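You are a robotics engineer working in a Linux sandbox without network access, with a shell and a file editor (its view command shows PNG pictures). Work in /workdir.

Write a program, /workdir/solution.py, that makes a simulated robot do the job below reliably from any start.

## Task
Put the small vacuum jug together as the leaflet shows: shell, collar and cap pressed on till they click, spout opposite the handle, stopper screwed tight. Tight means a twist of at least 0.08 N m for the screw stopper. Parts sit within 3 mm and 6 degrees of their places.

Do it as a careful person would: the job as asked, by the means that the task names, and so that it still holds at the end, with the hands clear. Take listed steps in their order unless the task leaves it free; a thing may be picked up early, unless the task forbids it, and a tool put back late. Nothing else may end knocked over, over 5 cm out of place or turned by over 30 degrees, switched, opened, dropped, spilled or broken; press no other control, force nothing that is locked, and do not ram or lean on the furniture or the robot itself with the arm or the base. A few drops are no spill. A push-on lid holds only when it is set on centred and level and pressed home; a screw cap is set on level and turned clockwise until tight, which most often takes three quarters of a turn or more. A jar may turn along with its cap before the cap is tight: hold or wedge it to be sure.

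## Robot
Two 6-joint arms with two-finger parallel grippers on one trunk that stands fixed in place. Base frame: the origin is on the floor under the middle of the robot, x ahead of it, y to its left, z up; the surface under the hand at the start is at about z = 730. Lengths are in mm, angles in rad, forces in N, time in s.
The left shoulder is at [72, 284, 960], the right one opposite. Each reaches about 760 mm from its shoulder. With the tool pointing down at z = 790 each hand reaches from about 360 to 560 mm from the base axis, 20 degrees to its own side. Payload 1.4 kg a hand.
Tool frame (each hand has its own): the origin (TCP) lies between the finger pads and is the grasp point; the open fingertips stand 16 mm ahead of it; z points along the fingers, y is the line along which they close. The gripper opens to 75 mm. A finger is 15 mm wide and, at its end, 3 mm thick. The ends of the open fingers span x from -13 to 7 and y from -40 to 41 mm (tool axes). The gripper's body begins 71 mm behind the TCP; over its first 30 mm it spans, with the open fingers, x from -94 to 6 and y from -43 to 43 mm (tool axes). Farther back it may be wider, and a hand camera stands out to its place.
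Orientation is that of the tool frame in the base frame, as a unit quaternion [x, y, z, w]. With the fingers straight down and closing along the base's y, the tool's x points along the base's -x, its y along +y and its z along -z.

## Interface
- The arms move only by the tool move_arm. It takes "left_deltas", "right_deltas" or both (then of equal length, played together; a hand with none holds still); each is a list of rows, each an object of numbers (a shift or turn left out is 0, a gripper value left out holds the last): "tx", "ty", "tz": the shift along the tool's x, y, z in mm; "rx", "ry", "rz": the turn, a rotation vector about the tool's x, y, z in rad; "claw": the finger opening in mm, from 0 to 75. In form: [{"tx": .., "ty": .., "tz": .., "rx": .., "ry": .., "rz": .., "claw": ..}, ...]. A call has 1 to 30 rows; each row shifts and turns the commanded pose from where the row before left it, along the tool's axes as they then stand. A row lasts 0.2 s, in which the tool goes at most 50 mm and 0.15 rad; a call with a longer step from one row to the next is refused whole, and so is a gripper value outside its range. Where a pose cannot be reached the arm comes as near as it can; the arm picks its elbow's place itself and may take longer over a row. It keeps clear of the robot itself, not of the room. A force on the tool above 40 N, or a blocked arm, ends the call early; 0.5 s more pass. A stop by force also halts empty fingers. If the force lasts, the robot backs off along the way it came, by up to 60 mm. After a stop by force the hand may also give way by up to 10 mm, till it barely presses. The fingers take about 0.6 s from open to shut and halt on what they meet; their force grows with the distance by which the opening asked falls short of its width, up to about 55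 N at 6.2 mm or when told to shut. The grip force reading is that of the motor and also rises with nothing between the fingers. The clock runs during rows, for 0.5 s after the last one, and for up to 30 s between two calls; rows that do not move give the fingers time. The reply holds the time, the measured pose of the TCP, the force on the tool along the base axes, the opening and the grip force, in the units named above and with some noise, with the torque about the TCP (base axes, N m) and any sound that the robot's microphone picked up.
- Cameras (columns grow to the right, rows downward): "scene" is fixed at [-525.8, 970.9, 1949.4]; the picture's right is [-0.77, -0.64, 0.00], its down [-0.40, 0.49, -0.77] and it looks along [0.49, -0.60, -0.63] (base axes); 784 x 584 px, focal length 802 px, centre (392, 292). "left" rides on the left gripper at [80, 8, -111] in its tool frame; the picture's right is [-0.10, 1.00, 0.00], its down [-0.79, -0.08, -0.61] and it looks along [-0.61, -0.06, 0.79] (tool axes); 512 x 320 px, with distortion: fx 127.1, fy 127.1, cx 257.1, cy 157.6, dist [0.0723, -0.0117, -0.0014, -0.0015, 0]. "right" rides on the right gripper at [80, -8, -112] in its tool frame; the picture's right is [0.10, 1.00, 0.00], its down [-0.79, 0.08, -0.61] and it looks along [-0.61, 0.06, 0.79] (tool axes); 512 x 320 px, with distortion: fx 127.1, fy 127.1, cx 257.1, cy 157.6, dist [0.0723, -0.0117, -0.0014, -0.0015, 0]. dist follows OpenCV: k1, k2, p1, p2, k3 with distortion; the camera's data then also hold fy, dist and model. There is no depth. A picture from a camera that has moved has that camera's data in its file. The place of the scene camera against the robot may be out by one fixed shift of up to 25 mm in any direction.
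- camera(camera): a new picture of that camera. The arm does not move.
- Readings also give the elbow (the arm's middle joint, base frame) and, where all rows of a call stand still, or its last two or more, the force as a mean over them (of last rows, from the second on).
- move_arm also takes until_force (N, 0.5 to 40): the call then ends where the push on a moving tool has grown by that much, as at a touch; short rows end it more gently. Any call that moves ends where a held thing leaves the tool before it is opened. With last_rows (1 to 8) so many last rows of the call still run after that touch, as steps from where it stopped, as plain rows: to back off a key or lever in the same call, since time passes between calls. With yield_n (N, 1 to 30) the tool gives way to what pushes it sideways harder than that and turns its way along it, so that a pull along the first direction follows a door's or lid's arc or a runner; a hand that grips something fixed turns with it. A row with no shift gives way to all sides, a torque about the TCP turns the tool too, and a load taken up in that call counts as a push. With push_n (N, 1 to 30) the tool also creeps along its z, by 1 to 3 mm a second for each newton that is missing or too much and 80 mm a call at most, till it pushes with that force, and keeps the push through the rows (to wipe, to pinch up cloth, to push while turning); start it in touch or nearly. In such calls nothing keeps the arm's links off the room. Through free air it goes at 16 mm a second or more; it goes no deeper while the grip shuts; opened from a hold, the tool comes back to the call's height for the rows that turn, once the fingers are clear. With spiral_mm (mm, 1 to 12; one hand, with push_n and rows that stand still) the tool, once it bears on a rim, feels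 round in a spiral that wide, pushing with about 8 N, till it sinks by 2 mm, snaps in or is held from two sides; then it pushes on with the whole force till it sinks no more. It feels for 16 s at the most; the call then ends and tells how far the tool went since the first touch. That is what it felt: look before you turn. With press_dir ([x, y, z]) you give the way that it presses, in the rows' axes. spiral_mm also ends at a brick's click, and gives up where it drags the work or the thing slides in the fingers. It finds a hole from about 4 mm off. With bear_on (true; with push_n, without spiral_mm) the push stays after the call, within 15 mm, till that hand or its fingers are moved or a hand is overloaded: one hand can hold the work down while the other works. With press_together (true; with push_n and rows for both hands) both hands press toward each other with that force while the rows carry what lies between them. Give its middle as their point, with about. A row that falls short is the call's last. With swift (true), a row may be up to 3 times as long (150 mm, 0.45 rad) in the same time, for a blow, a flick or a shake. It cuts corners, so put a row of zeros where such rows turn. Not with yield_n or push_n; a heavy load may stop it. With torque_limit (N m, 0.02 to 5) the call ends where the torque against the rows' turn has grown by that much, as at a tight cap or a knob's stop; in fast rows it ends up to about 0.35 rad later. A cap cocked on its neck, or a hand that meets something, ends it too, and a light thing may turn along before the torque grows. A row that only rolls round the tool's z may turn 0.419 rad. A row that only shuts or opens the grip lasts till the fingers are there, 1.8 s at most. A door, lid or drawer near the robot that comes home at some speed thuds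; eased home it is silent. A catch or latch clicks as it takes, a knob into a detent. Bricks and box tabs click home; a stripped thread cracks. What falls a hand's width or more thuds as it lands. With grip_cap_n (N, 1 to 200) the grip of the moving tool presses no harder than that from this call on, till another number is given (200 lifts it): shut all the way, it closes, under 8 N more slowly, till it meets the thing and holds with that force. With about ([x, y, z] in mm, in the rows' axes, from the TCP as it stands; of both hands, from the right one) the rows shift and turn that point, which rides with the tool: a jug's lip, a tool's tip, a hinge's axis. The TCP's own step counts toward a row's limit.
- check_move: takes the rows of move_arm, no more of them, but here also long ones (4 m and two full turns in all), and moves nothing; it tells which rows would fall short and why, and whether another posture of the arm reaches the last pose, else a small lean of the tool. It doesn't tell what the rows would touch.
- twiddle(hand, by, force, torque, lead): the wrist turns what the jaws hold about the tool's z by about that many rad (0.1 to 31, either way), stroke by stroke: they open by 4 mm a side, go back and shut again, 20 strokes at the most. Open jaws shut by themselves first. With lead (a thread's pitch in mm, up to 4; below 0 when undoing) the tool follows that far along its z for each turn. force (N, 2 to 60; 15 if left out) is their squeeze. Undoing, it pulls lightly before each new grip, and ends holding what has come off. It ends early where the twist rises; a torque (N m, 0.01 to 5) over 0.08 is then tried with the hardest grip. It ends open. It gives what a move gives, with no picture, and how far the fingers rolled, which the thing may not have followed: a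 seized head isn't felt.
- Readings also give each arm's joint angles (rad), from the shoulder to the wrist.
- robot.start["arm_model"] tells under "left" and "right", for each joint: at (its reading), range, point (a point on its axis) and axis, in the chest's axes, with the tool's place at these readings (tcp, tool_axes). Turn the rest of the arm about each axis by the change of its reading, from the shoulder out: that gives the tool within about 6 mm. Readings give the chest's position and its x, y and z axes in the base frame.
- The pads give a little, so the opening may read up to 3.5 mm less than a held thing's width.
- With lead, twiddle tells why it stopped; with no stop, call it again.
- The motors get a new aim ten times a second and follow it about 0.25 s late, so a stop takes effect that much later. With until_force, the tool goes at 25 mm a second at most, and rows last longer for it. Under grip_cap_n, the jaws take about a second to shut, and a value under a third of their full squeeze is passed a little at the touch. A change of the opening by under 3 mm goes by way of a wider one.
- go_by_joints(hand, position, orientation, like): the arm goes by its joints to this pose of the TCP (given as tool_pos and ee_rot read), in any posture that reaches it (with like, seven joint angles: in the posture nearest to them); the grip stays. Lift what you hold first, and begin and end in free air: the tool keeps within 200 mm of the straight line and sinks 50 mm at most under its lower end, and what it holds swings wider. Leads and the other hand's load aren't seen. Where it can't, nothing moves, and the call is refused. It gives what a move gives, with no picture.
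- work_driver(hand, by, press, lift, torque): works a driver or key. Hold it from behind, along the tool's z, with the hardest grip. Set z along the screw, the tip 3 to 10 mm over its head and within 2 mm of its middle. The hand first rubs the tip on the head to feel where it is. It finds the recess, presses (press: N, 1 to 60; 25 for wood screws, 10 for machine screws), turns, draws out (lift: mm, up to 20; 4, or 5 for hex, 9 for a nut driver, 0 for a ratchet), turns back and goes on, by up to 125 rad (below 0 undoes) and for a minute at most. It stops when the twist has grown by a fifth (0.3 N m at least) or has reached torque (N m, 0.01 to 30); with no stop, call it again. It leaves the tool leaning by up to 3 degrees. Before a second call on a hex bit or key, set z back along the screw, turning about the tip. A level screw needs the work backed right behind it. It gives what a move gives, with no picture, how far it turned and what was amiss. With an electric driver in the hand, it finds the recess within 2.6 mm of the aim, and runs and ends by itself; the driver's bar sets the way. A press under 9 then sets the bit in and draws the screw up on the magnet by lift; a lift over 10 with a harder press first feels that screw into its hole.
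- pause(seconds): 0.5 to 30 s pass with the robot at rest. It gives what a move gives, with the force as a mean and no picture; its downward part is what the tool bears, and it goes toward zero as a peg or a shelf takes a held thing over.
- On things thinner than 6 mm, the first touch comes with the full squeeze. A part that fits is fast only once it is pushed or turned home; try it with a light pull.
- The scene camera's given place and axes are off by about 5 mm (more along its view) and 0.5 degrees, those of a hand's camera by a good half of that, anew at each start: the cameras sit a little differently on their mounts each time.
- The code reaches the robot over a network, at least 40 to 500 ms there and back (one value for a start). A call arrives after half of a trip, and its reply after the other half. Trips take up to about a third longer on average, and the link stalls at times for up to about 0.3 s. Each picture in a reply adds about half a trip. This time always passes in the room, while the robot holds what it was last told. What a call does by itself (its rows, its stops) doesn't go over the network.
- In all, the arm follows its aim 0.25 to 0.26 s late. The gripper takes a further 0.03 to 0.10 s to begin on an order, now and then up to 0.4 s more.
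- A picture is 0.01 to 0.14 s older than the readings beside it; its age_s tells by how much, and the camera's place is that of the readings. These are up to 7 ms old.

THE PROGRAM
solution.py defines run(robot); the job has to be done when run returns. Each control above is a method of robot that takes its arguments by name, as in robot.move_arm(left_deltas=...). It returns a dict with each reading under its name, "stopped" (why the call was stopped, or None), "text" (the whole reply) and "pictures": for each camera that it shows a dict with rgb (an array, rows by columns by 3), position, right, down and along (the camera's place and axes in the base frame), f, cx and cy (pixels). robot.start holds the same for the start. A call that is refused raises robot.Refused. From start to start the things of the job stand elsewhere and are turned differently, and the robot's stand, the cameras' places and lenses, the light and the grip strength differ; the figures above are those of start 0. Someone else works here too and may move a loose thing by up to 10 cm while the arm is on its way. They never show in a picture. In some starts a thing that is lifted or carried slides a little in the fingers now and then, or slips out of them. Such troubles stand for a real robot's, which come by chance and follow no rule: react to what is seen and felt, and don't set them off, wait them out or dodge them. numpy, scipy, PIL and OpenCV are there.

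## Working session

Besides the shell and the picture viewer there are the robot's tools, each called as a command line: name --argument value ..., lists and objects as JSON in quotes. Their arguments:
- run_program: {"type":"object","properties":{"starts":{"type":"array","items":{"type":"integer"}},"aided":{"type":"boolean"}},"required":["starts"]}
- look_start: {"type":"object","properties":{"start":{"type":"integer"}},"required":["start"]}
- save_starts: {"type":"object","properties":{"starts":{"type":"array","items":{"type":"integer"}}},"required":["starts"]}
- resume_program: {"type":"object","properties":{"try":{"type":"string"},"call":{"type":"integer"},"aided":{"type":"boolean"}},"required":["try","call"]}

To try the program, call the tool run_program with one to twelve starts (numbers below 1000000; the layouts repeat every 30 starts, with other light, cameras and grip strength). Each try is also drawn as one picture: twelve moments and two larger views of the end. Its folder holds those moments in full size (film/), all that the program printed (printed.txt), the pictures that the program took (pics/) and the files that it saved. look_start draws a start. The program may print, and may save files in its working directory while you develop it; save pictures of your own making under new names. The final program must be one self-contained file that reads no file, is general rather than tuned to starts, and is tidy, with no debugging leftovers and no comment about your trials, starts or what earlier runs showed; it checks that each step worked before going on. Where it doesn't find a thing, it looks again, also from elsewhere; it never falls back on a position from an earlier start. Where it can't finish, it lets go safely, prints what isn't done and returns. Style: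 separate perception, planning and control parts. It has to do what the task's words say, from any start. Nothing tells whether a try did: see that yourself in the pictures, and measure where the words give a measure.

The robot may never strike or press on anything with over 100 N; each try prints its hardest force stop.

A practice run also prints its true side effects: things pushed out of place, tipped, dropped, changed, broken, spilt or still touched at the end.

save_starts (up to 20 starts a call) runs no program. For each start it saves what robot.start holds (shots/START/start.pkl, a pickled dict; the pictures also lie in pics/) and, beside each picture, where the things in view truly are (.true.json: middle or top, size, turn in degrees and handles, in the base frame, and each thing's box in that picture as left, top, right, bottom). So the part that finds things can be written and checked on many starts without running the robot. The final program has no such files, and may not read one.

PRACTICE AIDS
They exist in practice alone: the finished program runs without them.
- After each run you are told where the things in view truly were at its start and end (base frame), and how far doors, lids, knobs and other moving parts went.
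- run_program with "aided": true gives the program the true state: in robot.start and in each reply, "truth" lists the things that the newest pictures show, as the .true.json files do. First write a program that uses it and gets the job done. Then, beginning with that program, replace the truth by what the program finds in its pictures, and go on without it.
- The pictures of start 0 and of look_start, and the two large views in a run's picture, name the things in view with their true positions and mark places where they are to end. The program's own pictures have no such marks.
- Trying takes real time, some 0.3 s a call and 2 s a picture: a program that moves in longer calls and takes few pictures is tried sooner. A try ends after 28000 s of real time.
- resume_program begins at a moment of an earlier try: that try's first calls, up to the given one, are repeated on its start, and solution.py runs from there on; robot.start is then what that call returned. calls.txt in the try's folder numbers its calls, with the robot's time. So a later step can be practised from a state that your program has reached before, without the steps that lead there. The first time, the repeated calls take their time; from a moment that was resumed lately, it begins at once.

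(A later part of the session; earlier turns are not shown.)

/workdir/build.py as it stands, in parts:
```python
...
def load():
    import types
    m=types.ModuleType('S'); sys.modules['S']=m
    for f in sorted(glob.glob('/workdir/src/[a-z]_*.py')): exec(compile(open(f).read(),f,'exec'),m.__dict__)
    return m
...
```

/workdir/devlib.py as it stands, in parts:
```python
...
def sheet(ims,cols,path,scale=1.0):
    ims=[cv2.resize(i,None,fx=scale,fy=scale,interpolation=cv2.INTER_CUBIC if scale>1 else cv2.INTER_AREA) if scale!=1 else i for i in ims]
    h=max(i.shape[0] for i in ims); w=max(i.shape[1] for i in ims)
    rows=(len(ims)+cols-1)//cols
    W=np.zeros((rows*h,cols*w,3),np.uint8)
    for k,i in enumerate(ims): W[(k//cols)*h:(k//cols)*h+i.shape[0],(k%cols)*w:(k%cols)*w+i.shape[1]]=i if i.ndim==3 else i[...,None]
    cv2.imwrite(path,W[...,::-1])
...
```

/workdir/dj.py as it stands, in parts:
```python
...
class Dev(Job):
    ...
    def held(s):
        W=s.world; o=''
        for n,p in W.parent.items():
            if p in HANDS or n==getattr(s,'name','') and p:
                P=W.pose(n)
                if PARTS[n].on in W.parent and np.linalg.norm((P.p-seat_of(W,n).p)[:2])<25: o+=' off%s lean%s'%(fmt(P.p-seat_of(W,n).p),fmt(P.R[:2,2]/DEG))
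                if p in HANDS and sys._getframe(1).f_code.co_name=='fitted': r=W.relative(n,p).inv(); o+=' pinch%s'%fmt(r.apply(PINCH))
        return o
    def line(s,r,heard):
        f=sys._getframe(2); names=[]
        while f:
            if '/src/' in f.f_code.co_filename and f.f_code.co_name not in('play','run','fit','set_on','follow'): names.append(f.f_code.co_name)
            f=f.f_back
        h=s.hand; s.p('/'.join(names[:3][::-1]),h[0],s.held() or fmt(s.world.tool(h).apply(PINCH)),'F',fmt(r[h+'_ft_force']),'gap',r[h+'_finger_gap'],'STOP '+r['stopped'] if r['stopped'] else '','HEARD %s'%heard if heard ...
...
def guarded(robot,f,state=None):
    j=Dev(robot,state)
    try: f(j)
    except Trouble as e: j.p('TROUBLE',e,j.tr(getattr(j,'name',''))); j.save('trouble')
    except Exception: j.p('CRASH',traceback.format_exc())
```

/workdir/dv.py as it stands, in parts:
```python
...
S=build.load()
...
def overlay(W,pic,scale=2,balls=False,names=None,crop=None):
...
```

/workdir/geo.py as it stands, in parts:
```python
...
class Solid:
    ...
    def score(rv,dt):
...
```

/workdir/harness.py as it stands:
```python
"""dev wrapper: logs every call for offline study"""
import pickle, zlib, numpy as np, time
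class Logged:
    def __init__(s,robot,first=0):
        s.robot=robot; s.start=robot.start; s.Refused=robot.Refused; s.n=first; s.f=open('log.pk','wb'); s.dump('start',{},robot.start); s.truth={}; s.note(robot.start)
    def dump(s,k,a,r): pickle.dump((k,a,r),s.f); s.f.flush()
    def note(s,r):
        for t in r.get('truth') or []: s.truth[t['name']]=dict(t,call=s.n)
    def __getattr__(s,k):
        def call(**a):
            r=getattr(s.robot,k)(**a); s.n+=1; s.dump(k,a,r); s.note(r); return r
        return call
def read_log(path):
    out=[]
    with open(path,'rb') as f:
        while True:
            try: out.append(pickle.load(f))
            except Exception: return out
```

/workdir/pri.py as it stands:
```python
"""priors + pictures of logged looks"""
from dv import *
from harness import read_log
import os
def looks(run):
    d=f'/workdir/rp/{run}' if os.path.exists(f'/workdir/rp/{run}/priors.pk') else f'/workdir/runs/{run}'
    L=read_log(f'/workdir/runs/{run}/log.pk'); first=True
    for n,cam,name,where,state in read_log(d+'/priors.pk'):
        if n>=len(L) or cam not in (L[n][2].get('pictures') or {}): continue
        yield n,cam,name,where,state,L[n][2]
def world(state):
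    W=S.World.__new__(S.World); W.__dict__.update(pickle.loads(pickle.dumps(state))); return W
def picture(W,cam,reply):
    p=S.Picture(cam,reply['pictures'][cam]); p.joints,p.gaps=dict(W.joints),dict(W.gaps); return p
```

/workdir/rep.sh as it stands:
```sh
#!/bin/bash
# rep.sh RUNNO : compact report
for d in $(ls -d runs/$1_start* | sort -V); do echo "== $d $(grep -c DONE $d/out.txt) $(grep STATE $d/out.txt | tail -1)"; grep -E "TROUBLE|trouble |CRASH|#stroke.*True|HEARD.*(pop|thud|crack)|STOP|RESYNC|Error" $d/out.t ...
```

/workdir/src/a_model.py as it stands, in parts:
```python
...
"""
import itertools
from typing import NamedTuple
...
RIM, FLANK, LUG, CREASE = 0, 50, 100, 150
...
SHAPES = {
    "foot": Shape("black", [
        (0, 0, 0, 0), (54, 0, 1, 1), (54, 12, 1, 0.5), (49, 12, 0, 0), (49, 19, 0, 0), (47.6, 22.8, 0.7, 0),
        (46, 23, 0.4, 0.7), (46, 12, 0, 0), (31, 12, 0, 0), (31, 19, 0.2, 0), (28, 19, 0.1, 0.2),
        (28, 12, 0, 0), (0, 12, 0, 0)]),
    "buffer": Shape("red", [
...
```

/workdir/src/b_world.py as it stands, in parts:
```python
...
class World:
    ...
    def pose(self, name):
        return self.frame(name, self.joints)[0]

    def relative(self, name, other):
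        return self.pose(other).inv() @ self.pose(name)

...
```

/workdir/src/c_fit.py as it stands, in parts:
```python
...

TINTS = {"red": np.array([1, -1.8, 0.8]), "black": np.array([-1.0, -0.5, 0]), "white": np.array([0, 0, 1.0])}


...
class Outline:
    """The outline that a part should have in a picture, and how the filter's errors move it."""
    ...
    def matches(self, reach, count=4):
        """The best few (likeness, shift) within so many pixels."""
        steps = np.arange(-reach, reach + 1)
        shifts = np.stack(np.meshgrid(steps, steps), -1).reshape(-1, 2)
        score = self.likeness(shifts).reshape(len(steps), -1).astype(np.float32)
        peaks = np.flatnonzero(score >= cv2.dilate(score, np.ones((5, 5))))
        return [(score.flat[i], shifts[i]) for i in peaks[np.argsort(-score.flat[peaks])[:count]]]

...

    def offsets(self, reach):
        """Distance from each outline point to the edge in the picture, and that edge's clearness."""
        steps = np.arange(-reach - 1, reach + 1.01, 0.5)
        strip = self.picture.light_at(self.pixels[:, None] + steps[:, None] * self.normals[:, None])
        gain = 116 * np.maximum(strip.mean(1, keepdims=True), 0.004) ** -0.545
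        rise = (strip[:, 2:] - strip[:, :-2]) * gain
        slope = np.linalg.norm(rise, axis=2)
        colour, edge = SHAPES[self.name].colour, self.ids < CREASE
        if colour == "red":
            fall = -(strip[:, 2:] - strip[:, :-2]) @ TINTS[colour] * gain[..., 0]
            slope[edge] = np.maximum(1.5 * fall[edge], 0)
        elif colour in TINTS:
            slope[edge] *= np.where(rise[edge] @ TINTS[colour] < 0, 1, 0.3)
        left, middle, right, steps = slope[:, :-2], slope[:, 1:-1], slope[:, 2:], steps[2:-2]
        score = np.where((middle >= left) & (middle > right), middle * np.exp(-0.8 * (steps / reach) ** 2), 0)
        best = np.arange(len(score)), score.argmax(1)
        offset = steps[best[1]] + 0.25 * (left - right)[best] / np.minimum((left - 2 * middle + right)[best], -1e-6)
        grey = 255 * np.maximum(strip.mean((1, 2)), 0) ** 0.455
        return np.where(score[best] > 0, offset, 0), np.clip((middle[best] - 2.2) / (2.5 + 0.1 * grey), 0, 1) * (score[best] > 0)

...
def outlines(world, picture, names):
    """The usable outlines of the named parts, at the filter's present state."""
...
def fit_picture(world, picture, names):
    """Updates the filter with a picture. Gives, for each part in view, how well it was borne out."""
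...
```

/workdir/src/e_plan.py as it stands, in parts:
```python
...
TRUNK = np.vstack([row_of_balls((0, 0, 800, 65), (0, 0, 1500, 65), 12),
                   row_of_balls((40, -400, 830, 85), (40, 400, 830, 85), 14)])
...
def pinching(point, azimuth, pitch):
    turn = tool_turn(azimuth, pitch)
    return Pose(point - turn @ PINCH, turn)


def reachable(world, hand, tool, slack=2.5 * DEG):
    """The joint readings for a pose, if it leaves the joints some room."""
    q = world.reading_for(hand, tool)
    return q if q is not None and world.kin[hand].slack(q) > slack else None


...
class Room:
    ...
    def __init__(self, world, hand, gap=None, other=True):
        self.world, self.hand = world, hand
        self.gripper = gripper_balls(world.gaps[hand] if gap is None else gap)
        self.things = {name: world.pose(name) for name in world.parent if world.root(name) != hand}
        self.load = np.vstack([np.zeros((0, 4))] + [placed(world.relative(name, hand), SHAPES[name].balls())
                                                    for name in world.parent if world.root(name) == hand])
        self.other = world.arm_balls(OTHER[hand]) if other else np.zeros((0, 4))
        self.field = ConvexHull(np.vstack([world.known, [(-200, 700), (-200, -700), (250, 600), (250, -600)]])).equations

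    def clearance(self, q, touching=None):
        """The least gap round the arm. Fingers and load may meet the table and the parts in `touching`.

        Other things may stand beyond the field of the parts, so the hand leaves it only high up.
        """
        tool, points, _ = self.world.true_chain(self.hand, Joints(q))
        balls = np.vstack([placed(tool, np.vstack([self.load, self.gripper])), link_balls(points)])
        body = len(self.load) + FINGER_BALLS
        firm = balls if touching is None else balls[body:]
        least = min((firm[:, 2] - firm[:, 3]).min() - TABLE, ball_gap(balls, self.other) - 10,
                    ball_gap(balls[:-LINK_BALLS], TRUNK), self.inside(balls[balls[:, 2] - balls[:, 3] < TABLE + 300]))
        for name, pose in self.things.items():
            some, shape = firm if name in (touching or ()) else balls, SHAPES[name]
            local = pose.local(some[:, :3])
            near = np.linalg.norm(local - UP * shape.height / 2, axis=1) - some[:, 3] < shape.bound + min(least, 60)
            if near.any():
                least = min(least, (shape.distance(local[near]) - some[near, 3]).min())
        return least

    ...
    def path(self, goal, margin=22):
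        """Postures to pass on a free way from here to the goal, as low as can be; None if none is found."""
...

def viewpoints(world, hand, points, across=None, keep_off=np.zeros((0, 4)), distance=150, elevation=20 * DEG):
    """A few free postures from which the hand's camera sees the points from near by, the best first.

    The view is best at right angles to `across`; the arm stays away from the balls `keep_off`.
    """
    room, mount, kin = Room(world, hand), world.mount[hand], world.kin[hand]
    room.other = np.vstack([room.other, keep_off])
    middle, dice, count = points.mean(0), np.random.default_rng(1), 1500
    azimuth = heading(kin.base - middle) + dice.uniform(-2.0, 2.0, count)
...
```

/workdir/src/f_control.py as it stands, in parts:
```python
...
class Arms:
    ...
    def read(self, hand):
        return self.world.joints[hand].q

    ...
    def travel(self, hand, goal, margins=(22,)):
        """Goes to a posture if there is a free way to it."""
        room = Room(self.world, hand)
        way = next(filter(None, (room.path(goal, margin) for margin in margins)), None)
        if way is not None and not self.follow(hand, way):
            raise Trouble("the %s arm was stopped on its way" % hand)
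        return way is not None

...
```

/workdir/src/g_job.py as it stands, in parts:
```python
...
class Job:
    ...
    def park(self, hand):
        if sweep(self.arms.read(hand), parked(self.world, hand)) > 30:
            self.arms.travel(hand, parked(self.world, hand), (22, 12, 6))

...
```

```bash
cd /workdir && python - <<'EOF'
import re,glob,numpy as np
for f in sorted(glob.glob('runs/03[35]_start*/out.txt')):
    out=[];cur=None
    for l in open(f):
        if 'MOVE' in l: cur=[l.split()[2][:4]+' p'+l.split()[5],[],[],[]]; out.append(cur)
        m=re.search(r'pinch\[(.*?)\]',l); t=re.search(r' t(\d+) err \[(.*?)\]',l)
        if m and cur: cur[1].append(np.array(m.group(1).split(),float))
        if m and t and cur: cur[2].append(int(t.group(1))); cur[3].append(np.array(t.group(2).split(),float))
    print(f[5:-8],' '.join('%s d%.1f t%d|'%(n,np.ptp(np.array(p),axis=0).max(),max(t or [0])) for n,p,t,e in out if p))
EOF
cat > t18.py <<'EOF'
from pri import *
import sys
run,call=sys.argv[1],int(sys.argv[2])
for n,cam,name,where,st,r in looks(run):
    if n==call:
        W=world(st); p=picture(W,cam,r); up=W.update; ims=[]
        def update(ev,rounds):
            def e(t):
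                P=W.pose(name); print(t,P.p,P.R[:2,2]/S.DEG,W.x[W.slot[name]]*[1,1,1,57,57,57]); 
                o=S.outlines(W,p,[name])[0]; c=o.pixels.mean(0).astype(int)
                if t in(0,1,3,5): ims.append(overlay(W,p,7,names=[name],crop=(c[0]-35,c[1]-35,c[0]+35,c[1]+35)))
                if t==0: print(o.matches(6))
                return ev(t)
            up(e,rounds)
        W.update=update; print(S.fit_picture(W,p,list(W.parent))); sheet(ims,4,'v/a.png')
EOF
rm -f v/a.png; python t18.py 035_start12 33
```

```text
033_start0 
033_start1 buff p10 d3.0 t3| line p20 d1.1 t1| shel p20 d0.4 t1| seal p10 d2.4 t1| coll p20 d0.8 t1| infu p20 d2.3 t1| stop p20 d1.0 t2| cap p20 d1.2 t1|
033_start15 foot p10 d0.7 t1| buff p10 d1.8 t3| line p10 d0.6 t1| shel p20 d0.8 t3| seal p27 d1.7 t1| coll p10 d1.1 t1| infu p10 d2.0 t1| stop p10 d1.3 t1|
033_start2 buff p10 d1.6 t7| line p0 d0.0 t0|
035_start0 buff p10 d2.4 t3| line p20 d0.9 t1| shel p27 d0.7 t1| seal p20 d0.8 t1| coll p20 d0.8 t1| infu p20 d1.2 t2| stop p20 d0.9 t2| cap p20 d0.6 t1|
035_start10 buff p20 d2.7 t4| line p20 d0.4 t1| shel p27 d0.4 t1| seal p20 d0.9 t2| coll p34 d0.2 t0| coll p27 d1.0 t1| infu p50 d4.9 t6| stop p27 d0.5 t2| cap p20 d0.1 t1| cap p27 d0.6 t1|
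035_start11 
035_start12 buff p10 d1.5 t6|
035_start3 buff p10 d2.4 t2| line p10 d0.7 t1| shel p20 d0.6 t1| seal p20 d1.1 t1| coll p10 d1.4 t1|
035_start4 buff p50 d2.0 t2| line p20 d0.4 t2| shel p27 d0.5 t1| seal p45 d0.8 t1| coll p40 d0.8 t2| infu p27 d1.0 t1| stop p27 d0.4 t1| cap p20 d1.3 t1|
035_start5 buff p27 d1.7 t2| line p20 d1.0 t2| shel p20 d0.0 t1|
035_start7 buff p10 d1.9 t3| line p20 d0.5 t1| shel p27 d0.6 t1| seal p10 d1.0 t1| coll p20 d0.6 t1| infu p20 d0.7 t1| stop p20 d1.1 t1| cap p20 d0.6 t1|
035_start8 buff p27 d1.9 t1| line p34 d1.8 t1| shel p40 d0.8 t1| seal p40 d2.1 t1| coll p34 d0.7 t1| infu p45 d2.2 t1| stop p45 d0.8 t1| cap p40 d0.6 t1|
035_start9 buff p0 d0.0 t0|
0 [247.19 239.82 768.51] [-0.31  0.26] [-0.14  0.13 -0.2  -0.01 -0.79 -0.02]
[(np.float32(0.47052845), array([ 0, -1]))]
1 [246.55 240.14 767.95] [-0.26  0.18] [ 0.56  0.11  0.23 -0.01 -0.67 -0.01]
2 [246.76 240.12 767.97] [-0.25  0.19] [ 0.56  0.12  0.2  -0.01 -0.69 -0.02]
3 [248.78 237.91 768.22] [-4.13  4.19] [-2.72  0.07 -0.08  0.14 -6.09 -0.09]
4 [248.83 237.97 769.21] [-5.4   5.43] [-2.94  0.13 -0.9   0.12 -7.88  0.05]
5 [248.68 238.07 768.99] [-4.96  5.03] [-2.75  0.11 -0.62  0.16 -7.3   0.08]
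{'foot': (np.float64(0.8227116980706846), np.float64(0.7368421052631579)), 'buffer': (np.float64(0.5160259643882154), np.float64(0.9533600802407224)), 'liner': (np.float64(0.8503809062384005), np.float64(1.0)), 'seal': (np.float64(0.5882742427644276), np.float64(0.22604951560818082)), 'shell': (np.float64(0.8080140495854752), np.float64(0.3114136732329085)), 'stopper': (0.0, np.float64(0.6962025316455697)), 'cap': (np.float64(0.8775966548553815), np.float64(1.0))}
```

View /workdir/v/a.png

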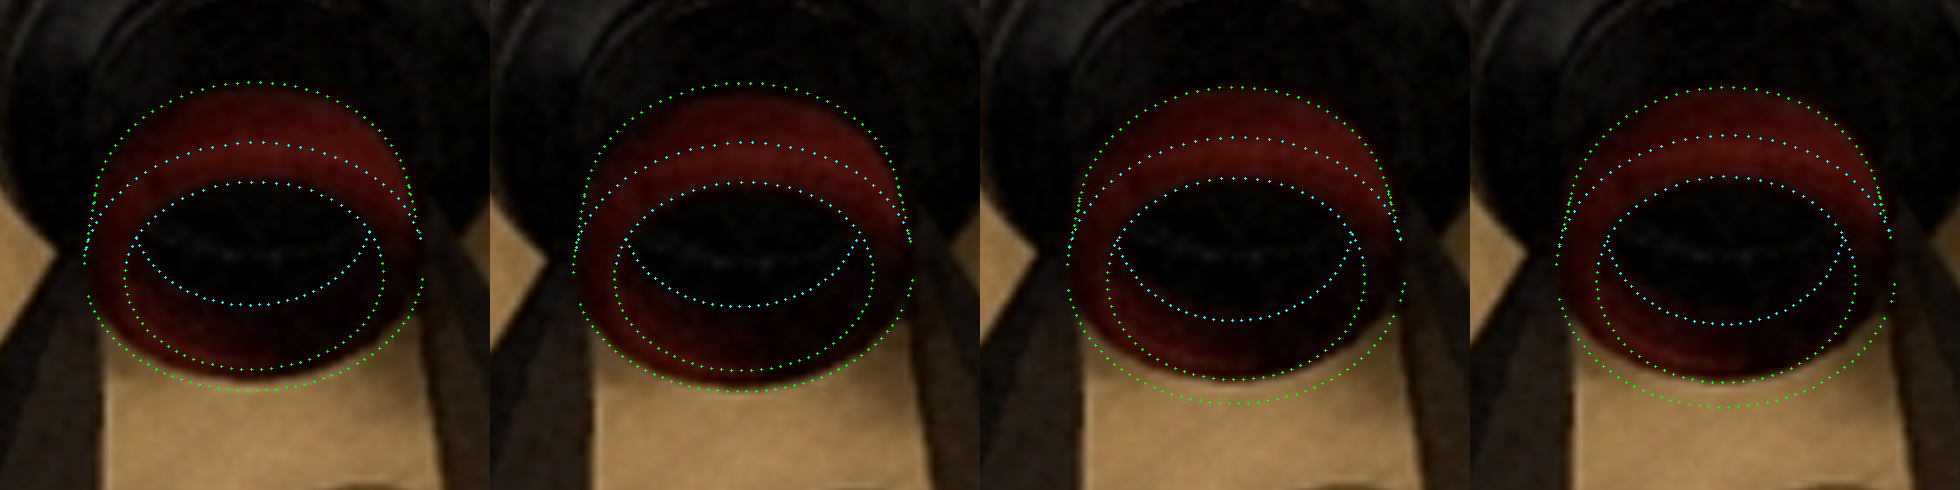

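```bash
cd /workdir && cat > t19.py <<'EOF'
"""one-step refits of held parts: change of the in-hand pose, and the support"""
from pri import *
import collections,sys,os
f='v/held.pk'
if not os.path.exists(f):
    D=[]
    for s in (0,3,4,5,7,8,9,10,11,12):
        for n,cam,name,where,st,r in looks('035_start%d'%s):
            if 'check_hold' in where: D.append((s,n,cam,name,where,st,{'pictures':r['pictures'],'truth':r['truth']}))
    pickle.dump(D,open(f,'wb'))
D=pickle.load(open(f,'rb')); acc=collections.defaultdict(list); names=sys.argv[1:]
for s,n,cam,name,where,st,r in D:
    if names and name not in names: continue
    W=world(st); h=W.parent[name]; p=picture(W,cam,r); a=W.relative(name,h); v=S.fit_picture(W,p,[m for m in W.parent]); b=W.relative(name,h)
    kind=('take' if 'take' in where else 'bring' if 'tap' not in where else 'tap')+('-own' if cam==h else '-side')
    t=[t for t in r['truth'] if NAMES.get(t['name'])==name]
    acc[name,kind].append((np.linalg.norm(a.p-b.p),np.degrees(np.arccos(min(1,a.R[:,2]@b.R[:,2]))),v.get(name,(0,))[0],W.pose(name).tilt/S.DEG-(t[0]['tilt'] if t else np.nan),s,n))
for name in S.PARTS:
    for kind in ('take-own','bring-own','bring-side','tap-own','tap-side'):
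        a=np.array(acc.get((name,kind),[]))
        if len(a): k=a[:,1].argmax(); print('%-8s %-10s n%2d move %.1f/%.1f tilt %.1f/%.1f (%d:%d) sup %.2f/%.2f tilterr %.1f'%(name,kind,len(a),a[:,0].mean(),a[:,0].max(),a[:,1].mean(),a[:,1].max(),*a[k,4:],a[:,2].mean(),a[:,2].min(),np.sqrt(np.nanmean(a[:,3]**2))))
EOF
export OMP_NUM_THREADS=1; python t19.py > v/1.txt; python - <<'EOF'
p='src/c_fit.py'; s=open(p).read()
s=s.replace('''TINTS = {"red": np.array([1, -1.8, 0.8]), "black": np.array([-1.0, -0.5, 0]), "white": np.array([0, 0, 1.0])}
''','''TINTS = {  # by colour: a measure of linear light that is higher on such a part than round it
    "red": lambda light: (light[..., 0] - light[..., 1]) / (np.abs(light[..., 0] + light[..., 1]) + 0.006),
    "black": lambda light: -light[..., 0] - 0.5 * light[..., 1],
    "white": lambda light: light[..., 2],
}
''')
a=s.index('        colour, edge = SHAPES[self.name].colour'); b=s.index('        left, middle, right')
s=s[:a]+'''        colour, edge = SHAPES[self.name].colour, self.ids < CREASE
        if colour in TINTS:
            tint = np.pad(TINTS[colour](strip), ((0, 0), (1, 1)), "edge")
            slope[edge] *= np.where(tint[edge, 4:] < tint[edge, :-4], 1, 0.3)
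'''+s[b:]
s=s.replace('''        best = np.arange(len(score)), score.argmax(1)
''','''        score[(steps < self.room[0]) | (steps > self.room[1])] = 0
        best = np.arange(len(score)), score.argmax(1)
''')
s=s.replace('''    def offsets(self, reach):''','''    @functools.cached_property
    def room(self):
        """How far inward and outward an edge can lie before it belongs to a neighbouring line."""
        apart = self.pixels - self.pixels[:, None]
        across = (apart * self.normals[:, None]).sum(2)
        rival = (((apart ** 2).sum(2) - across ** 2 < 1.2) & (self.ids != self.ids[:, None])
                 & (self.weights > 0.35) & (np.abs(self.normals @ self.normals.T) > 0.8))
        return [side * np.maximum(0.5 * np.where(rival & (side * across > 0.7), side * across, 99).min(1, keepdims=True), 0.6)
                for side in (-1, 1)]

    def offsets(self, reach):''')
open(p,'w').write(s)
p='src/a_model.py'; s=open(p).read()
s=s.replace('import itertools','import functools\nimport itertools')
open(p,'w').write(s)
EOF
python t19.py > v/2.txt; paste v/1.txt <(cut -c24- v/2.txt)
```

```text
buffer   take-own   n 9 move 0.8/1.3 tilt 1.1/1.6 (3:28) sup 0.55/0.40 tilterr 1.1	 move 0.6/1.1 tilt 0.5/0.9 (3:28) sup 0.73/0.68 tilterr 0.5
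buffer   bring-own  n 8 move 2.4/4.0 tilt 3.3/7.0 (12:33) sup 0.62/0.50 tilterr 3.5	 move 2.7/4.8 tilt 2.0/4.6 (0:35) sup 0.71/0.61 tilterr 1.4
buffer   bring-side n 8 move 0.9/3.1 tilt 0.7/1.4 (3:32) sup 0.52/0.00 tilterr 3.2	 move 0.7/2.8 tilt 0.5/1.0 (0:36) sup 0.61/0.00 tilterr 3.4
buffer   tap-own    n10 move 1.0/2.3 tilt 1.1/2.5 (8:53) sup 0.63/0.49 tilterr 1.9	 move 1.2/2.3 tilt 0.5/1.1 (10:35) sup 0.70/0.52 tilterr 1.9
buffer   tap-side   n10 move 0.4/0.9 tilt 0.5/1.1 (12:51) sup 0.52/0.23 tilterr 2.1	 move 0.5/0.9 tilt 0.6/2.6 (12:51) sup 0.60/0.45 tilterr 2.3
liner    take-own   n 7 move 1.0/1.6 tilt 0.5/0.7 (0:62) sup 0.67/0.55 tilterr 0.5	 move 1.1/1.7 tilt 0.4/0.7 (0:62) sup 0.66/0.54 tilterr 0.5
liner    bring-own  n 7 move 1.2/2.1 tilt 0.3/0.5 (7:57) sup 0.78/0.71 tilterr 0.6	 move 1.3/2.2 tilt 0.3/0.7 (7:57) sup 0.76/0.68 tilterr 0.5
liner    bring-side n 7 move 1.0/1.3 tilt 0.2/0.5 (4:68) sup 0.74/0.63 tilterr 0.5	 move 1.0/1.3 tilt 0.2/0.5 (4:68) sup 0.74/0.63 tilterr 0.5
liner    tap-own    n20 move 0.7/1.2 tilt 0.2/0.6 (7:61) sup 0.79/0.72 tilterr 0.4	 move 0.8/1.3 tilt 0.2/0.6 (7:61) sup 0.78/0.69 tilterr 0.4
liner    tap-side   n20 move 0.7/1.2 tilt 0.2/0.4 (7:62) sup 0.73/0.66 tilterr 0.3	 move 0.7/1.2 tilt 0.2/0.4 (7:62) sup 0.73/0.66 tilterr 0.3
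shell    take-own   n 7 move 0.7/1.0 tilt 0.3/0.6 (8:131) sup 0.74/0.65 tilterr 0.4	 move 0.7/1.1 tilt 0.3/0.5 (8:131) sup 0.72/0.64 tilterr 0.4
shell    bring-own  n 6 move 0.6/1.3 tilt 0.3/0.7 (3:108) sup 0.77/0.71 tilterr 0.4	 move 0.7/1.3 tilt 0.3/0.6 (3:108) sup 0.76/0.71 tilterr 0.4
shell    bring-side n 6 move 0.3/0.5 tilt 0.1/0.2 (0:108) sup 0.72/0.51 tilterr 0.4	 move 0.3/0.5 tilt 0.1/0.2 (0:108) sup 0.72/0.52 tilterr 0.4
shell    tap-own    n12 move 0.4/1.1 tilt 0.1/0.2 (3:115) sup 0.78/0.69 tilterr 0.2	 move 0.6/1.4 tilt 0.1/0.3 (0:114) sup 0.77/0.68 tilterr 0.2
shell    tap-side   n12 move 0.2/0.4 tilt 0.1/0.2 (8:153) sup 0.76/0.69 tilterr 0.2	 move 0.2/0.4 tilt 0.1/0.2 (8:161) sup 0.75/0.68 tilterr 0.2
seal     take-own   n 6 move 0.5/0.7 tilt 0.5/1.1 (3:145) sup 0.78/0.68 tilterr 0.7	 move 0.5/0.8 tilt 0.5/0.8 (3:145) sup 0.79/0.70 tilterr 0.6
seal     bring-own  n 6 move 0.6/1.2 tilt 0.7/1.3 (7:148) sup 0.79/0.69 tilterr 0.4	 move 0.6/1.0 tilt 0.7/1.3 (0:160) sup 0.79/0.68 tilterr 0.4
seal     bring-side n 6 move 0.9/2.3 tilt 0.6/1.1 (10:164) sup 0.74/0.64 tilterr 0.5	 move 0.9/2.2 tilt 0.6/1.1 (10:164) sup 0.74/0.65 tilterr 0.5
seal     tap-own    n 7 move 0.3/0.6 tilt 0.4/0.9 (7:152) sup 0.78/0.70 tilterr 0.6	 move 0.3/0.4 tilt 0.4/0.8 (10:167) sup 0.78/0.68 tilterr 0.6
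seal     tap-side   n 7 move 0.3/0.8 tilt 0.2/0.5 (10:168) sup 0.71/0.61 tilterr 0.7	 move 0.3/0.8 tilt 0.2/0.4 (7:153) sup 0.71/0.62 tilterr 0.7
collar   take-own   n 7 move 0.7/1.0 tilt 0.6/1.2 (8:217) sup 0.67/0.55 tilterr 0.8	 move 0.7/1.0 tilt 0.6/1.2 (8:217) sup 0.67/0.55 tilterr 0.8
collar   bring-own  n 7 move 0.7/1.1 tilt 0.8/1.2 (10:211) sup 0.65/0.57 tilterr 0.7	 move 0.6/1.2 tilt 0.8/1.2 (10:211) sup 0.64/0.58 tilterr 0.5
collar   bring-side n 6 move 0.5/0.9 tilt 0.5/0.9 (10:212) sup 0.67/0.48 tilterr 0.5	 move 0.5/1.2 tilt 0.4/0.7 (0:203) sup 0.69/0.49 tilterr 0.4
collar   tap-own    n 7 move 0.4/0.7 tilt 0.6/2.1 (0:205) sup 0.65/0.57 tilterr 0.9	 move 0.4/0.7 tilt 0.7/2.5 (0:205) sup 0.65/0.57 tilterr 1.1
collar   tap-side   n 7 move 0.5/0.8 tilt 0.6/1.9 (0:206) sup 0.61/0.41 tilterr 0.5	 move 0.5/0.7 tilt 0.5/1.9 (0:206) sup 0.61/0.41 tilterr 0.5
infuser  take-own   n 5 move 1.6/3.2 tilt 1.4/2.2 (0:239) sup 0.77/0.71 tilterr 0.9	 move 1.6/2.3 tilt 0.9/1.2 (4:215) sup 0.75/0.63 tilterr 0.5
infuser  bring-own  n 5 move 1.1/2.2 tilt 1.4/3.5 (10:253) sup 0.82/0.76 tilterr 0.5	 move 1.6/2.5 tilt 1.0/1.4 (8:254) sup 0.78/0.72 tilterr 0.7
infuser  bring-side n 5 move 0.9/1.7 tilt 0.4/0.7 (0:244) sup 0.69/0.53 tilterr 0.4	 move 1.0/1.7 tilt 0.4/0.7 (0:244) sup 0.69/0.53 tilterr 0.4
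infuser  tap-own    n 8 move 0.9/1.7 tilt 0.5/1.1 (10:259) sup 0.76/0.64 tilterr 2.6	 move 0.9/1.7 tilt 0.8/1.6 (10:259) sup 0.76/0.61 tilterr 2.8
infuser  tap-side   n 8 move 1.0/1.7 tilt 0.7/1.3 (10:276) sup 0.64/0.42 tilterr 2.0	 move 1.0/1.7 tilt 0.7/1.1 (10:268) sup 0.64/0.42 tilterr 2.0
stopper  take-own   n 5 move 0.7/1.1 tilt 0.7/1.2 (10:310) sup 0.83/0.76 tilterr 0.8	 move 0.7/0.9 tilt 0.8/1.3 (10:310) sup 0.80/0.75 tilterr 0.8
stopper  bring-own  n 5 move 0.8/1.4 tilt 0.8/2.2 (0:273) sup 0.72/0.66 tilterr 0.6	 move 0.7/1.3 tilt 1.0/2.0 (0:273) sup 0.71/0.65 tilterr 0.3
stopper  bring-side n 5 move 0.6/1.2 tilt 1.0/3.3 (0:274) sup 0.64/0.42 tilterr 0.4	 move 0.6/1.2 tilt 1.0/3.3 (0:274) sup 0.64/0.42 tilterr 0.4
stopper  tap-own    n 5 move 0.4/0.6 tilt 0.5/0.9 (4:258) sup 0.71/0.61 tilterr 0.9	 move 0.4/0.6 tilt 0.4/0.9 (4:258) sup 0.70/0.61 tilterr 0.8
stopper  tap-side   n 5 move 0.6/1.2 tilt 0.6/1.0 (7:256) sup 0.60/0.55 tilterr 0.6	 move 0.6/1.3 tilt 0.6/1.0 (7:256) sup 0.60/0.53 tilterr 0.6
cap      take-own   n 6 move 0.6/1.0 tilt 0.7/0.9 (0:404) sup 0.78/0.68 tilterr 0.9	 move 0.6/1.1 tilt 0.7/0.9 (0:404) sup 0.78/0.67 tilterr 0.9
cap      bring-own  n 6 move 0.6/1.5 tilt 0.5/0.9 (0:409) sup 0.80/0.74 tilterr 0.6	 move 0.7/1.7 tilt 0.5/0.7 (4:398) sup 0.79/0.73 tilterr 0.5
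cap      bring-side n 5 move 0.9/1.6 tilt 0.6/1.1 (8:456) sup 0.70/0.51 tilterr 0.5	 move 0.9/1.6 tilt 0.6/1.0 (8:456) sup 0.69/0.52 tilterr 0.5
cap      tap-own    n 5 move 0.2/0.3 tilt 0.4/0.6 (8:459) sup 0.81/0.73 tilterr 0.7	 move 0.3/0.3 tilt 0.4/0.6 (8:459) sup 0.81/0.73 tilterr 0.7
cap      tap-side   n 5 move 0.4/0.6 tilt 0.4/1.1 (8:460) sup 0.75/0.65 tilterr 0.3	 move 0.4/0.6 tilt 0.4/1.1 (8:460) sup 0.75/0.65 tilterr 0.3
```

```bash
cd /workdir
python - <<'EOF'
p='src/e_plan.py'; s=open(p).read()
s=s.replace('''        self.field = Conv''','''        self.floor = TABLE + max([SHAPES[name].height + 15 for name in SHAPES if name not in world.parent], default=0)
        self.field = Conv''')
s=s.replace("(firm[:, 2] - firm[:, 3]).min() - TABLE,","(firm[:, 2] - firm[:, 3]).min() - self.floor,")
s=s.replace('''def viewpoints(''','''def survey_postures(world, hand):
    """High postures from which the hand's camera sweeps its half of the table, outside first."""
    base = world.kin[hand].base
    side, found = np.sign(base[1]), []
    for reach, swing, spin, pitch in (300, 20, 0, 25), (370, -15, -35, 10), (330, -50, 30, 30):
        point = np.append(base[:2] + reach * rot(UP * side * swing * DEG)[:2, 0], TABLE + 235)
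        found.append(reachable(world, hand, pinching(point, side * (swing + spin) * DEG, pitch * DEG)))
    return [q for q in found if q is not None]


def viewpoints(''')
open(p,'w').write(s)
EOF
cat > solution.py <<'EOF'
import sys; sys.path.insert(0,'/workdir')
from dj import *
def go(j):
    W,A=j.world,j.arms
    for h in HANDS: j.park(h)
    A.picture('scene')
    for h in HANDS:
        P=survey_postures(W,h); j.p('#n',len(P))
        for q in P: j.p('#ok',A.travel(h,q)); A.picture(h)
        j.park(h)
def run(robot): guarded(robot,go)
EOF
```

```text
(no output)
```

run_program --starts '[66,73,74,76,77,78,79,80,81,82,83,84]' --aided true

```text
start 66: the program ran to its end; ended at 15 s after 10 calls; force stops 0; side effects: none; picture: runs/038_start66/film.png
truly, at the start (base frame, mm): jug foot middle [609.0, -18.0, 741.0], turned 102.0 degrees; buffer ring middle [635.0, 248.0, 738.0], turned -25.0 degrees; silvered liner middle [516.0, 263.0, 805.0], turned 19.0 degrees; sealing ring middle [367.0, -83.0, 735.0], turned 72.0 degrees; tea infuser middle [460.0, -336.0, 770.0], turned -90.0 degrees; steel shell middle [482.0, 413.0, 804.0], turned 175.0 degrees; pouring collar middle [387.0, 181.0, 750.0], turned -158.0 degrees; screw stopper middle [740.0, -96.0, 743.0], turned 158.0 degrees; steel cap middle [460.0, -245.0, 737.0], turned -5.0 degrees
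truly, at the end (base frame, mm): jug foot middle [609.0, -18.0, 741.0], turned 102.0 degrees; buffer ring middle [635.0, 248.0, 738.0], turned -25.0 degrees; silvered liner middle [516.0, 263.0, 805.0], turned 19.0 degrees; sealing ring middle [367.0, -83.0, 735.0], turned 72.0 degrees; tea infuser middle [460.0, -336.0, 770.0], turned -90.0 degrees; steel shell middle [482.0, 413.0, 804.0], turned 175.0 degrees; pouring collar middle [387.0, 181.0, 750.0], turned -158.0 degrees; screw stopper middle [740.0, -96.0, 743.0], turned 158.0 degrees; steel cap middle [460.0, -245.0, 737.0], turned -5.0 degrees

start 73: the program ran to its end; ended at 15 s after 9 calls; force stops 0; side effects: none; picture: runs/038_start73/film.png
truly, at the start (base frame, mm): jug foot middle [449.0, 148.0, 741.0], turned -117.0 degrees; buffer ring middle [288.0, 234.0, 738.0], turned 65.0 degrees; silvered liner middle [594.0, 307.0, 805.0], turned -160.0 degrees; sealing ring middle [608.0, -232.0, 735.0], turned -179.0 degrees; tea infuser middle [317.0, 128.0, 770.0], turned 3.0 degrees; steel shell middle [425.0, 341.0, 804.0], turned 73.0 degrees; pouring collar middle [436.0, -63.0, 750.0], turned -134.0 degrees; screw stopper middle [488.0, -296.0, 743.0], turned -139.0 degrees; steel cap middle [354.0, -284.0, 737.0], turned 85.0 degrees
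truly, at the end (base frame, mm): jug foot middle [449.0, 148.0, 741.0], turned -117.0 degrees; buffer ring middle [288.0, 234.0, 738.0], turned 65.0 degrees; silvered liner middle [594.0, 307.0, 805.0], turned -160.0 degrees; sealing ring middle [608.0, -232.0, 735.0], turned -179.0 degrees; tea infuser middle [317.0, 128.0, 770.0], turned 3.0 degrees; steel shell middle [425.0, 341.0, 804.0], turned 73.0 degrees; pouring collar middle [436.0, -63.0, 750.0], turned -134.0 degrees; screw stopper middle [488.0, -296.0, 743.0], turned -139.0 degrees; steel cap middle [354.0, -284.0, 737.0], turned 85.0 degrees

start 74: the program ran to its end; ended at 15 s after 9 calls; force stops 0; side effects: none; picture: runs/038_start74/film.png
truly, at the start (base frame, mm): jug foot middle [477.0, 4.0, 741.0], turned 86.0 degrees; buffer ring middle [352.0, 194.0, 738.0], turned 19.0 degrees; silvered liner middle [633.0, -7.0, 805.0], turned 74.0 degrees; sealing ring middle [390.0, -290.0, 735.0], turned -56.0 degrees; tea infuser middle [464.0, -344.0, 770.0], turned -179.0 degrees; steel shell middle [550.0, 169.0, 804.0], turned -83.0 degrees; pouring collar middle [536.0, -187.0, 750.0], turned 61.0 degrees; screw stopper middle [427.0, -111.0, 743.0], turned 74.0 degrees; steel cap middle [728.0, -327.0, 737.0], turned 91.0 degrees
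truly, at the end (base frame, mm): jug foot middle [477.0, 4.0, 741.0], turned 86.0 degrees; buffer ring middle [352.0, 194.0, 738.0], turned 19.0 degrees; silvered liner middle [633.0, -7.0, 805.0], turned 74.0 degrees; sealing ring middle [390.0, -290.0, 735.0], turned -56.0 degrees; tea infuser middle [464.0, -344.0, 770.0], turned -179.0 degrees; steel shell middle [550.0, 169.0, 804.0], turned -83.0 degrees; pouring collar middle [536.0, -187.0, 750.0], turned 61.0 degrees; screw stopper middle [427.0, -111.0, 743.0], turned 74.0 degrees; steel cap middle [728.0, -327.0, 737.0], turned 91.0 degrees

start 76: the program ran to its end; ended at 17 s after 9 calls; force stops 0; side effects: none; picture: runs/038_start76/film.png
truly, at the start (base frame, mm): jug foot middle [357.0, 55.0, 741.0], turned 158.0 degrees; buffer ring middle [234.0, 101.0, 738.0], turned -158.0 degrees; silvered liner middle [565.0, 338.0, 805.0], turned -164.0 degrees; sealing ring middle [354.0, 190.0, 735.0], turned -30.0 degrees; tea infuser middle [508.0, 152.0, 770.0], turned 140.0 degrees; steel shell middle [363.0, 407.0, 804.0], turned 170.0 degrees; pouring collar middle [423.0, -209.0, 750.0], turned -28.0 degrees; screw stopper middle [240.0, 18.0, 743.0], turned 171.0 degrees; steel cap middle [548.0, -73.0, 737.0], turned -5.0 degrees; leaflet middle [718.0, 38.0, 863.0], turned -91.0 degrees
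truly, at the end (base frame, mm): jug foot middle [357.0, 55.0, 741.0], turned 158.0 degrees; buffer ring middle [234.0, 101.0, 738.0], turned -158.0 degrees; silvered liner middle [565.0, 338.0, 805.0], turned -164.0 degrees; tea infuser middle [508.0, 152.0, 770.0], turned 140.0 degrees; steel shell middle [363.0, 407.0, 804.0], turned 170.0 degrees; pouring collar middle [423.0, -209.0, 750.0], turned -28.0 degrees; screw stopper middle [240.0, 18.0, 743.0], turned 171.0 degrees; steel cap middle [548.0, -73.0, 737.0], turned -5.0 degrees

start 77: the program ran to its end; ended at 16 s after 9 calls; force stops 0; side effects: none; picture: runs/038_start77/film.png
truly, at the start (base frame, mm): jug foot middle [378.0, 50.0, 741.0], turned 75.0 degrees; buffer ring middle [313.0, -68.0, 738.0], turned 69.0 degrees; silvered liner middle [557.0, 173.0, 805.0], turned -64.0 degrees; sealing ring middle [500.0, -139.0, 735.0], turned -28.0 degrees; tea infuser middle [464.0, -215.0, 770.0], turned -99.0 degrees; steel shell middle [427.0, 382.0, 804.0], turned 10.0 degrees; pouring collar middle [350.0, -206.0, 750.0], turned 24.0 degrees; screw stopper middle [536.0, 66.0, 743.0], turned -127.0 degrees; steel cap middle [345.0, -339.0, 737.0], turned -126.0 degrees
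truly, at the end (base frame, mm): jug foot middle [378.0, 50.0, 741.0], turned 75.0 degrees; buffer ring middle [313.0, -68.0, 738.0], turned 69.0 degrees; silvered liner middle [557.0, 173.0, 805.0], turned -64.0 degrees; sealing ring middle [500.0, -139.0, 735.0], turned -28.0 degrees; tea infuser middle [464.0, -215.0, 770.0], turned -99.0 degrees; steel shell middle [427.0, 382.0, 804.0], turned 10.0 degrees; pouring collar middle [350.0, -206.0, 750.0], turned 24.0 degrees; screw stopper middle [536.0, 66.0, 743.0], turned -127.0 degrees; steel cap middle [345.0, -339.0, 737.0], turned -126.0 degrees

start 78: the program ran to its end; ended at 16 s after 9 calls; force stops 0; side effects: none; picture: runs/038_start78/film.png
truly, at the start (base frame, mm): jug foot middle [521.0, 191.0, 741.0], turned 145.0 degrees; buffer ring middle [393.0, 152.0, 738.0], turned 111.0 degrees; silvered liner middle [530.0, -3.0, 805.0], turned -108.0 degrees; sealing ring middle [651.0, -61.0, 735.0], turned 128.0 degrees; tea infuser middle [506.0, -260.0, 770.0], turned -38.0 degrees; steel shell middle [463.0, 400.0, 804.0], turned 108.0 degrees; pouring collar middle [332.0, 6.0, 750.0], turned 97.0 degrees; screw stopper middle [610.0, -328.0, 743.0], turned 45.0 degrees; steel cap middle [463.0, -134.0, 737.0], turned 74.0 degrees
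truly, at the end (base frame, mm): jug foot middle [521.0, 191.0, 741.0], turned 145.0 degrees; silvered liner middle [530.0, -3.0, 805.0], turned -108.0 degrees; sealing ring middle [651.0, -61.0, 735.0], turned 128.0 degrees; tea infuser middle [506.0, -260.0, 770.0], turned -38.0 degrees; steel shell middle [463.0, 400.0, 804.0], turned 108.0 degrees; pouring collar middle [332.0, 6.0, 750.0], turned 97.0 degrees; screw stopper middle [610.0, -328.0, 743.0], turned 45.0 degrees

start 79: the program ran to its end; ended at 19 s after 9 calls; force stops 0; side effects: none; picture: runs/038_start79/film.png
truly, at the start (base frame, mm): jug foot middle [442.0, 251.0, 741.0], turned 103.0 degrees; buffer ring middle [548.0, 113.0, 738.0], turned 154.0 degrees; silvered liner middle [308.0, 159.0, 805.0], turned -110.0 degrees; sealing ring middle [359.0, -164.0, 735.0], turned -82.0 degrees; tea infuser middle [625.0, -118.0, 770.0], turned 68.0 degrees; steel shell middle [583.0, 470.0, 804.0], turned -22.0 degrees; pouring collar middle [469.0, -5.0, 750.0], turned 172.0 degrees; screw stopper middle [366.0, -2.0, 743.0], turned 82.0 degrees; steel cap middle [463.0, -252.0, 737.0], turned -139.0 degrees; leaflet middle [744.0, 155.0, 863.0], turned -83.0 degrees
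truly, at the end (base frame, mm): jug foot middle [442.0, 251.0, 741.0], turned 103.0 degrees; buffer ring middle [548.0, 113.0, 738.0], turned 154.0 degrees; silvered liner middle [308.0, 159.0, 805.0], turned -110.0 degrees; sealing ring middle [359.0, -164.0, 735.0], turned -82.0 degrees; tea infuser middle [625.0, -118.0, 770.0], turned 68.0 degrees; steel shell middle [583.0, 470.0, 804.0], turned -22.0 degrees; pouring collar middle [469.0, -5.0, 750.0], turned 172.0 degrees; screw stopper middle [366.0, -2.0, 743.0], turned 82.0 degrees; steel cap middle [463.0, -252.0, 737.0], turned -139.0 degrees

start 80: the program ran to its end; ended at 16 s after 9 calls; force stops 0; side effects: none; picture: runs/038_start80/film.png
truly, at the start (base frame, mm): jug foot middle [364.0, 128.0, 741.0], turned 83.0 degrees; buffer ring middle [527.0, 93.0, 738.0], turned -100.0 degrees; silvered liner middle [339.0, 269.0, 805.0], turned 52.0 degrees; sealing ring middle [338.0, -173.0, 735.0], turned 110.0 degrees; tea infuser middle [480.0, -92.0, 770.0], turned -28.0 degrees; steel shell middle [429.0, 451.0, 804.0], turned -28.0 degrees; pouring collar middle [567.0, -38.0, 750.0], turned -75.0 degrees; screw stopper middle [400.0, -5.0, 743.0], turned -83.0 degrees; steel cap middle [581.0, -204.0, 737.0], turned 7.0 degrees; leaflet middle [771.0, 191.0, 863.0], turned -91.0 degrees
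truly, at the end (base frame, mm): jug foot middle [364.0, 128.0, 741.0], turned 83.0 degrees; buffer ring middle [527.0, 93.0, 738.0], turned -100.0 degrees; silvered liner middle [339.0, 269.0, 805.0], turned 52.0 degrees; sealing ring middle [338.0, -173.0, 735.0], turned 110.0 degrees; tea infuser middle [480.0, -92.0, 770.0], turned -28.0 degrees; steel shell middle [429.0, 451.0, 804.0], turned -28.0 degrees; pouring collar middle [567.0, -38.0, 750.0], turned -75.0 degrees; screw stopper middle [400.0, -5.0, 743.0], turned -83.0 degrees; steel cap middle [581.0, -204.0, 737.0], turned 7.0 degrees

start 81: the program ran to its end; ended at 16 s after 9 calls; force stops 0; side effects: none; picture: runs/038_start81/film.png
truly, at the start (base frame, mm): jug foot middle [353.0, 71.0, 741.0], turned 51.0 degrees; buffer ring middle [357.0, 328.0, 738.0], turned -50.0 degrees; silvered liner middle [370.0, 210.0, 805.0], turned 83.0 degrees; sealing ring middle [219.0, 338.0, 735.0], turned 154.0 degrees; tea infuser middle [484.0, 219.0, 770.0], turned -125.0 degrees; steel shell middle [481.0, 558.0, 804.0], turned -135.0 degrees; pouring collar middle [502.0, 39.0, 750.0], turned -20.0 degrees; screw stopper middle [331.0, -61.0, 743.0], turned 6.0 degrees; steel cap middle [396.0, -274.0, 737.0], turned 175.0 degrees; leaflet middle [678.0, 119.0, 863.0], turned -86.0 degrees
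truly, at the end (base frame, mm): jug foot middle [353.0, 71.0, 741.0], turned 51.0 degrees; buffer ring middle [357.0, 328.0, 738.0], turned -50.0 degrees; silvered liner middle [370.0, 210.0, 805.0], turned 83.0 degrees; sealing ring middle [219.0, 338.0, 735.0], turned 154.0 degrees; tea infuser middle [484.0, 219.0, 770.0], turned -125.0 degrees; steel shell middle [481.0, 558.0, 804.0], turned -135.0 degrees; screw stopper middle [331.0, -61.0, 743.0], turned 6.0 degrees; steel cap middle [396.0, -274.0, 737.0], turned 175.0 degrees

start 82: the program ran to its end; ended at 12 s after 9 calls; force stops 0; side effects: none; picture: runs/038_start82/film.png
truly, at the start (base frame, mm): jug foot middle [656.0, -193.0, 741.0], turned 100.0 degrees; buffer ring middle [638.0, -24.0, 738.0], turned -18.0 degrees; silvered liner middle [528.0, 64.0, 805.0], turned 133.0 degrees; sealing ring middle [425.0, -1.0, 735.0], turned 103.0 degrees; tea infuser middle [530.0, -363.0, 770.0], turned 51.0 degrees; steel shell middle [481.0, 395.0, 804.0], turned 178.0 degrees; pouring collar middle [521.0, -73.0, 750.0], turned -50.0 degrees; screw stopper middle [391.0, -200.0, 743.0], turned 52.0 degrees; steel cap middle [422.0, -301.0, 737.0], turned -174.0 degrees
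truly, at the end (base frame, mm): jug foot middle [656.0, -193.0, 741.0], turned 100.0 degrees; buffer ring middle [638.0, -24.0, 738.0], turned -18.0 degrees; silvered liner middle [528.0, 64.0, 805.0], turned 133.0 degrees; sealing ring middle [425.0, -1.0, 735.0], turned 103.0 degrees; tea infuser middle [530.0, -363.0, 770.0], turned 51.0 degrees; steel shell middle [481.0, 395.0, 804.0], turned 178.0 degrees; pouring collar middle [521.0, -73.0, 750.0], turned -50.0 degrees; screw stopper middle [391.0, -200.0, 743.0], turned 52.0 degrees; steel cap middle [422.0, -301.0, 737.0], turned -174.0 degrees

start 83: the program ran to its end; ended at 16 s after 9 calls; force stops 0; side effects: none; picture: runs/038_start83/film.png
truly, at the start (base frame, mm): jug foot middle [350.0, -53.0, 741.0], turned -58.0 degrees; buffer ring middle [380.0, 239.0, 738.0], turned 98.0 degrees; silvered liner middle [586.0, -140.0, 805.0], turned 172.0 degrees; sealing ring middle [376.0, -219.0, 735.0], turned -94.0 degrees; tea infuser middle [272.0, -280.0, 770.0], turned 95.0 degrees; steel shell middle [586.0, 124.0, 804.0], turned -26.0 degrees; pouring collar middle [622.0, -18.0, 750.0], turned 158.0 degrees; screw stopper middle [488.0, -67.0, 743.0], turned -92.0 degrees; steel cap middle [419.0, -333.0, 737.0], turned 114.0 degrees
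truly, at the end (base frame, mm): jug foot middle [350.0, -53.0, 741.0], turned -58.0 degrees; buffer ring middle [380.0, 239.0, 738.0], turned 98.0 degrees; silvered liner middle [586.0, -140.0, 805.0], turned 172.0 degrees; sealing ring middle [376.0, -219.0, 735.0], turned -94.0 degrees; tea infuser middle [272.0, -280.0, 770.0], turned 95.0 degrees; steel shell middle [586.0, 124.0, 804.0], turned -26.0 degrees; pouring collar middle [622.0, -18.0, 750.0], turned 158.0 degrees; screw stopper middle [488.0, -67.0, 743.0], turned -92.0 degrees; steel cap middle [419.0, -333.0, 737.0], turned 114.0 degrees

start 84: the program ran to its end; ended at 16 s after 9 calls; force stops 0; side effects: none; picture: runs/038_start84/film.png
truly, at the start (base frame, mm): jug foot middle [331.0, 263.0, 741.0], turned -96.0 degrees; buffer ring middle [498.0, 195.0, 738.0], turned 45.0 degrees; silvered liner middle [521.0, 76.0, 805.0], turned -150.0 degrees; sealing ring middle [295.0, 32.0, 735.0], turned 53.0 degrees; tea infuser middle [407.0, 164.0, 770.0], turned 8.0 degrees; steel shell middle [445.0, 467.0, 804.0], turned 85.0 degrees; pouring collar middle [565.0, -106.0, 750.0], turned -3.0 degrees; screw stopper middle [397.0, 0.0, 743.0], turned 110.0 degrees; steel cap middle [303.0, -197.0, 737.0], turned 58.0 degrees; leaflet middle [729.0, 123.0, 863.0], turned -92.0 degrees
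truly, at the end (base frame, mm): jug foot middle [331.0, 263.0, 741.0], turned -96.0 degrees; buffer ring middle [498.0, 195.0, 738.0], turned 45.0 degrees; silvered liner middle [521.0, 76.0, 805.0], turned -150.0 degrees; sealing ring middle [295.0, 32.0, 735.0], turned 53.0 degrees; tea infuser middle [407.0, 164.0, 770.0], turned 8.0 degrees; steel shell middle [445.0, 467.0, 804.0], turned 85.0 degrees; pouring collar middle [565.0, -106.0, 750.0], turned -3.0 degrees; steel cap middle [303.0, -197.0, 737.0], turned 58.0 degrees
```

```bash
cd /workdir; ./rep.sh 038 | grep -v ==; cat runs/038_*/out.txt | grep "#" | cut -d' ' -f2- | sort | uniq -c
```

```text
     24 #n 3
     72 #ok False
```

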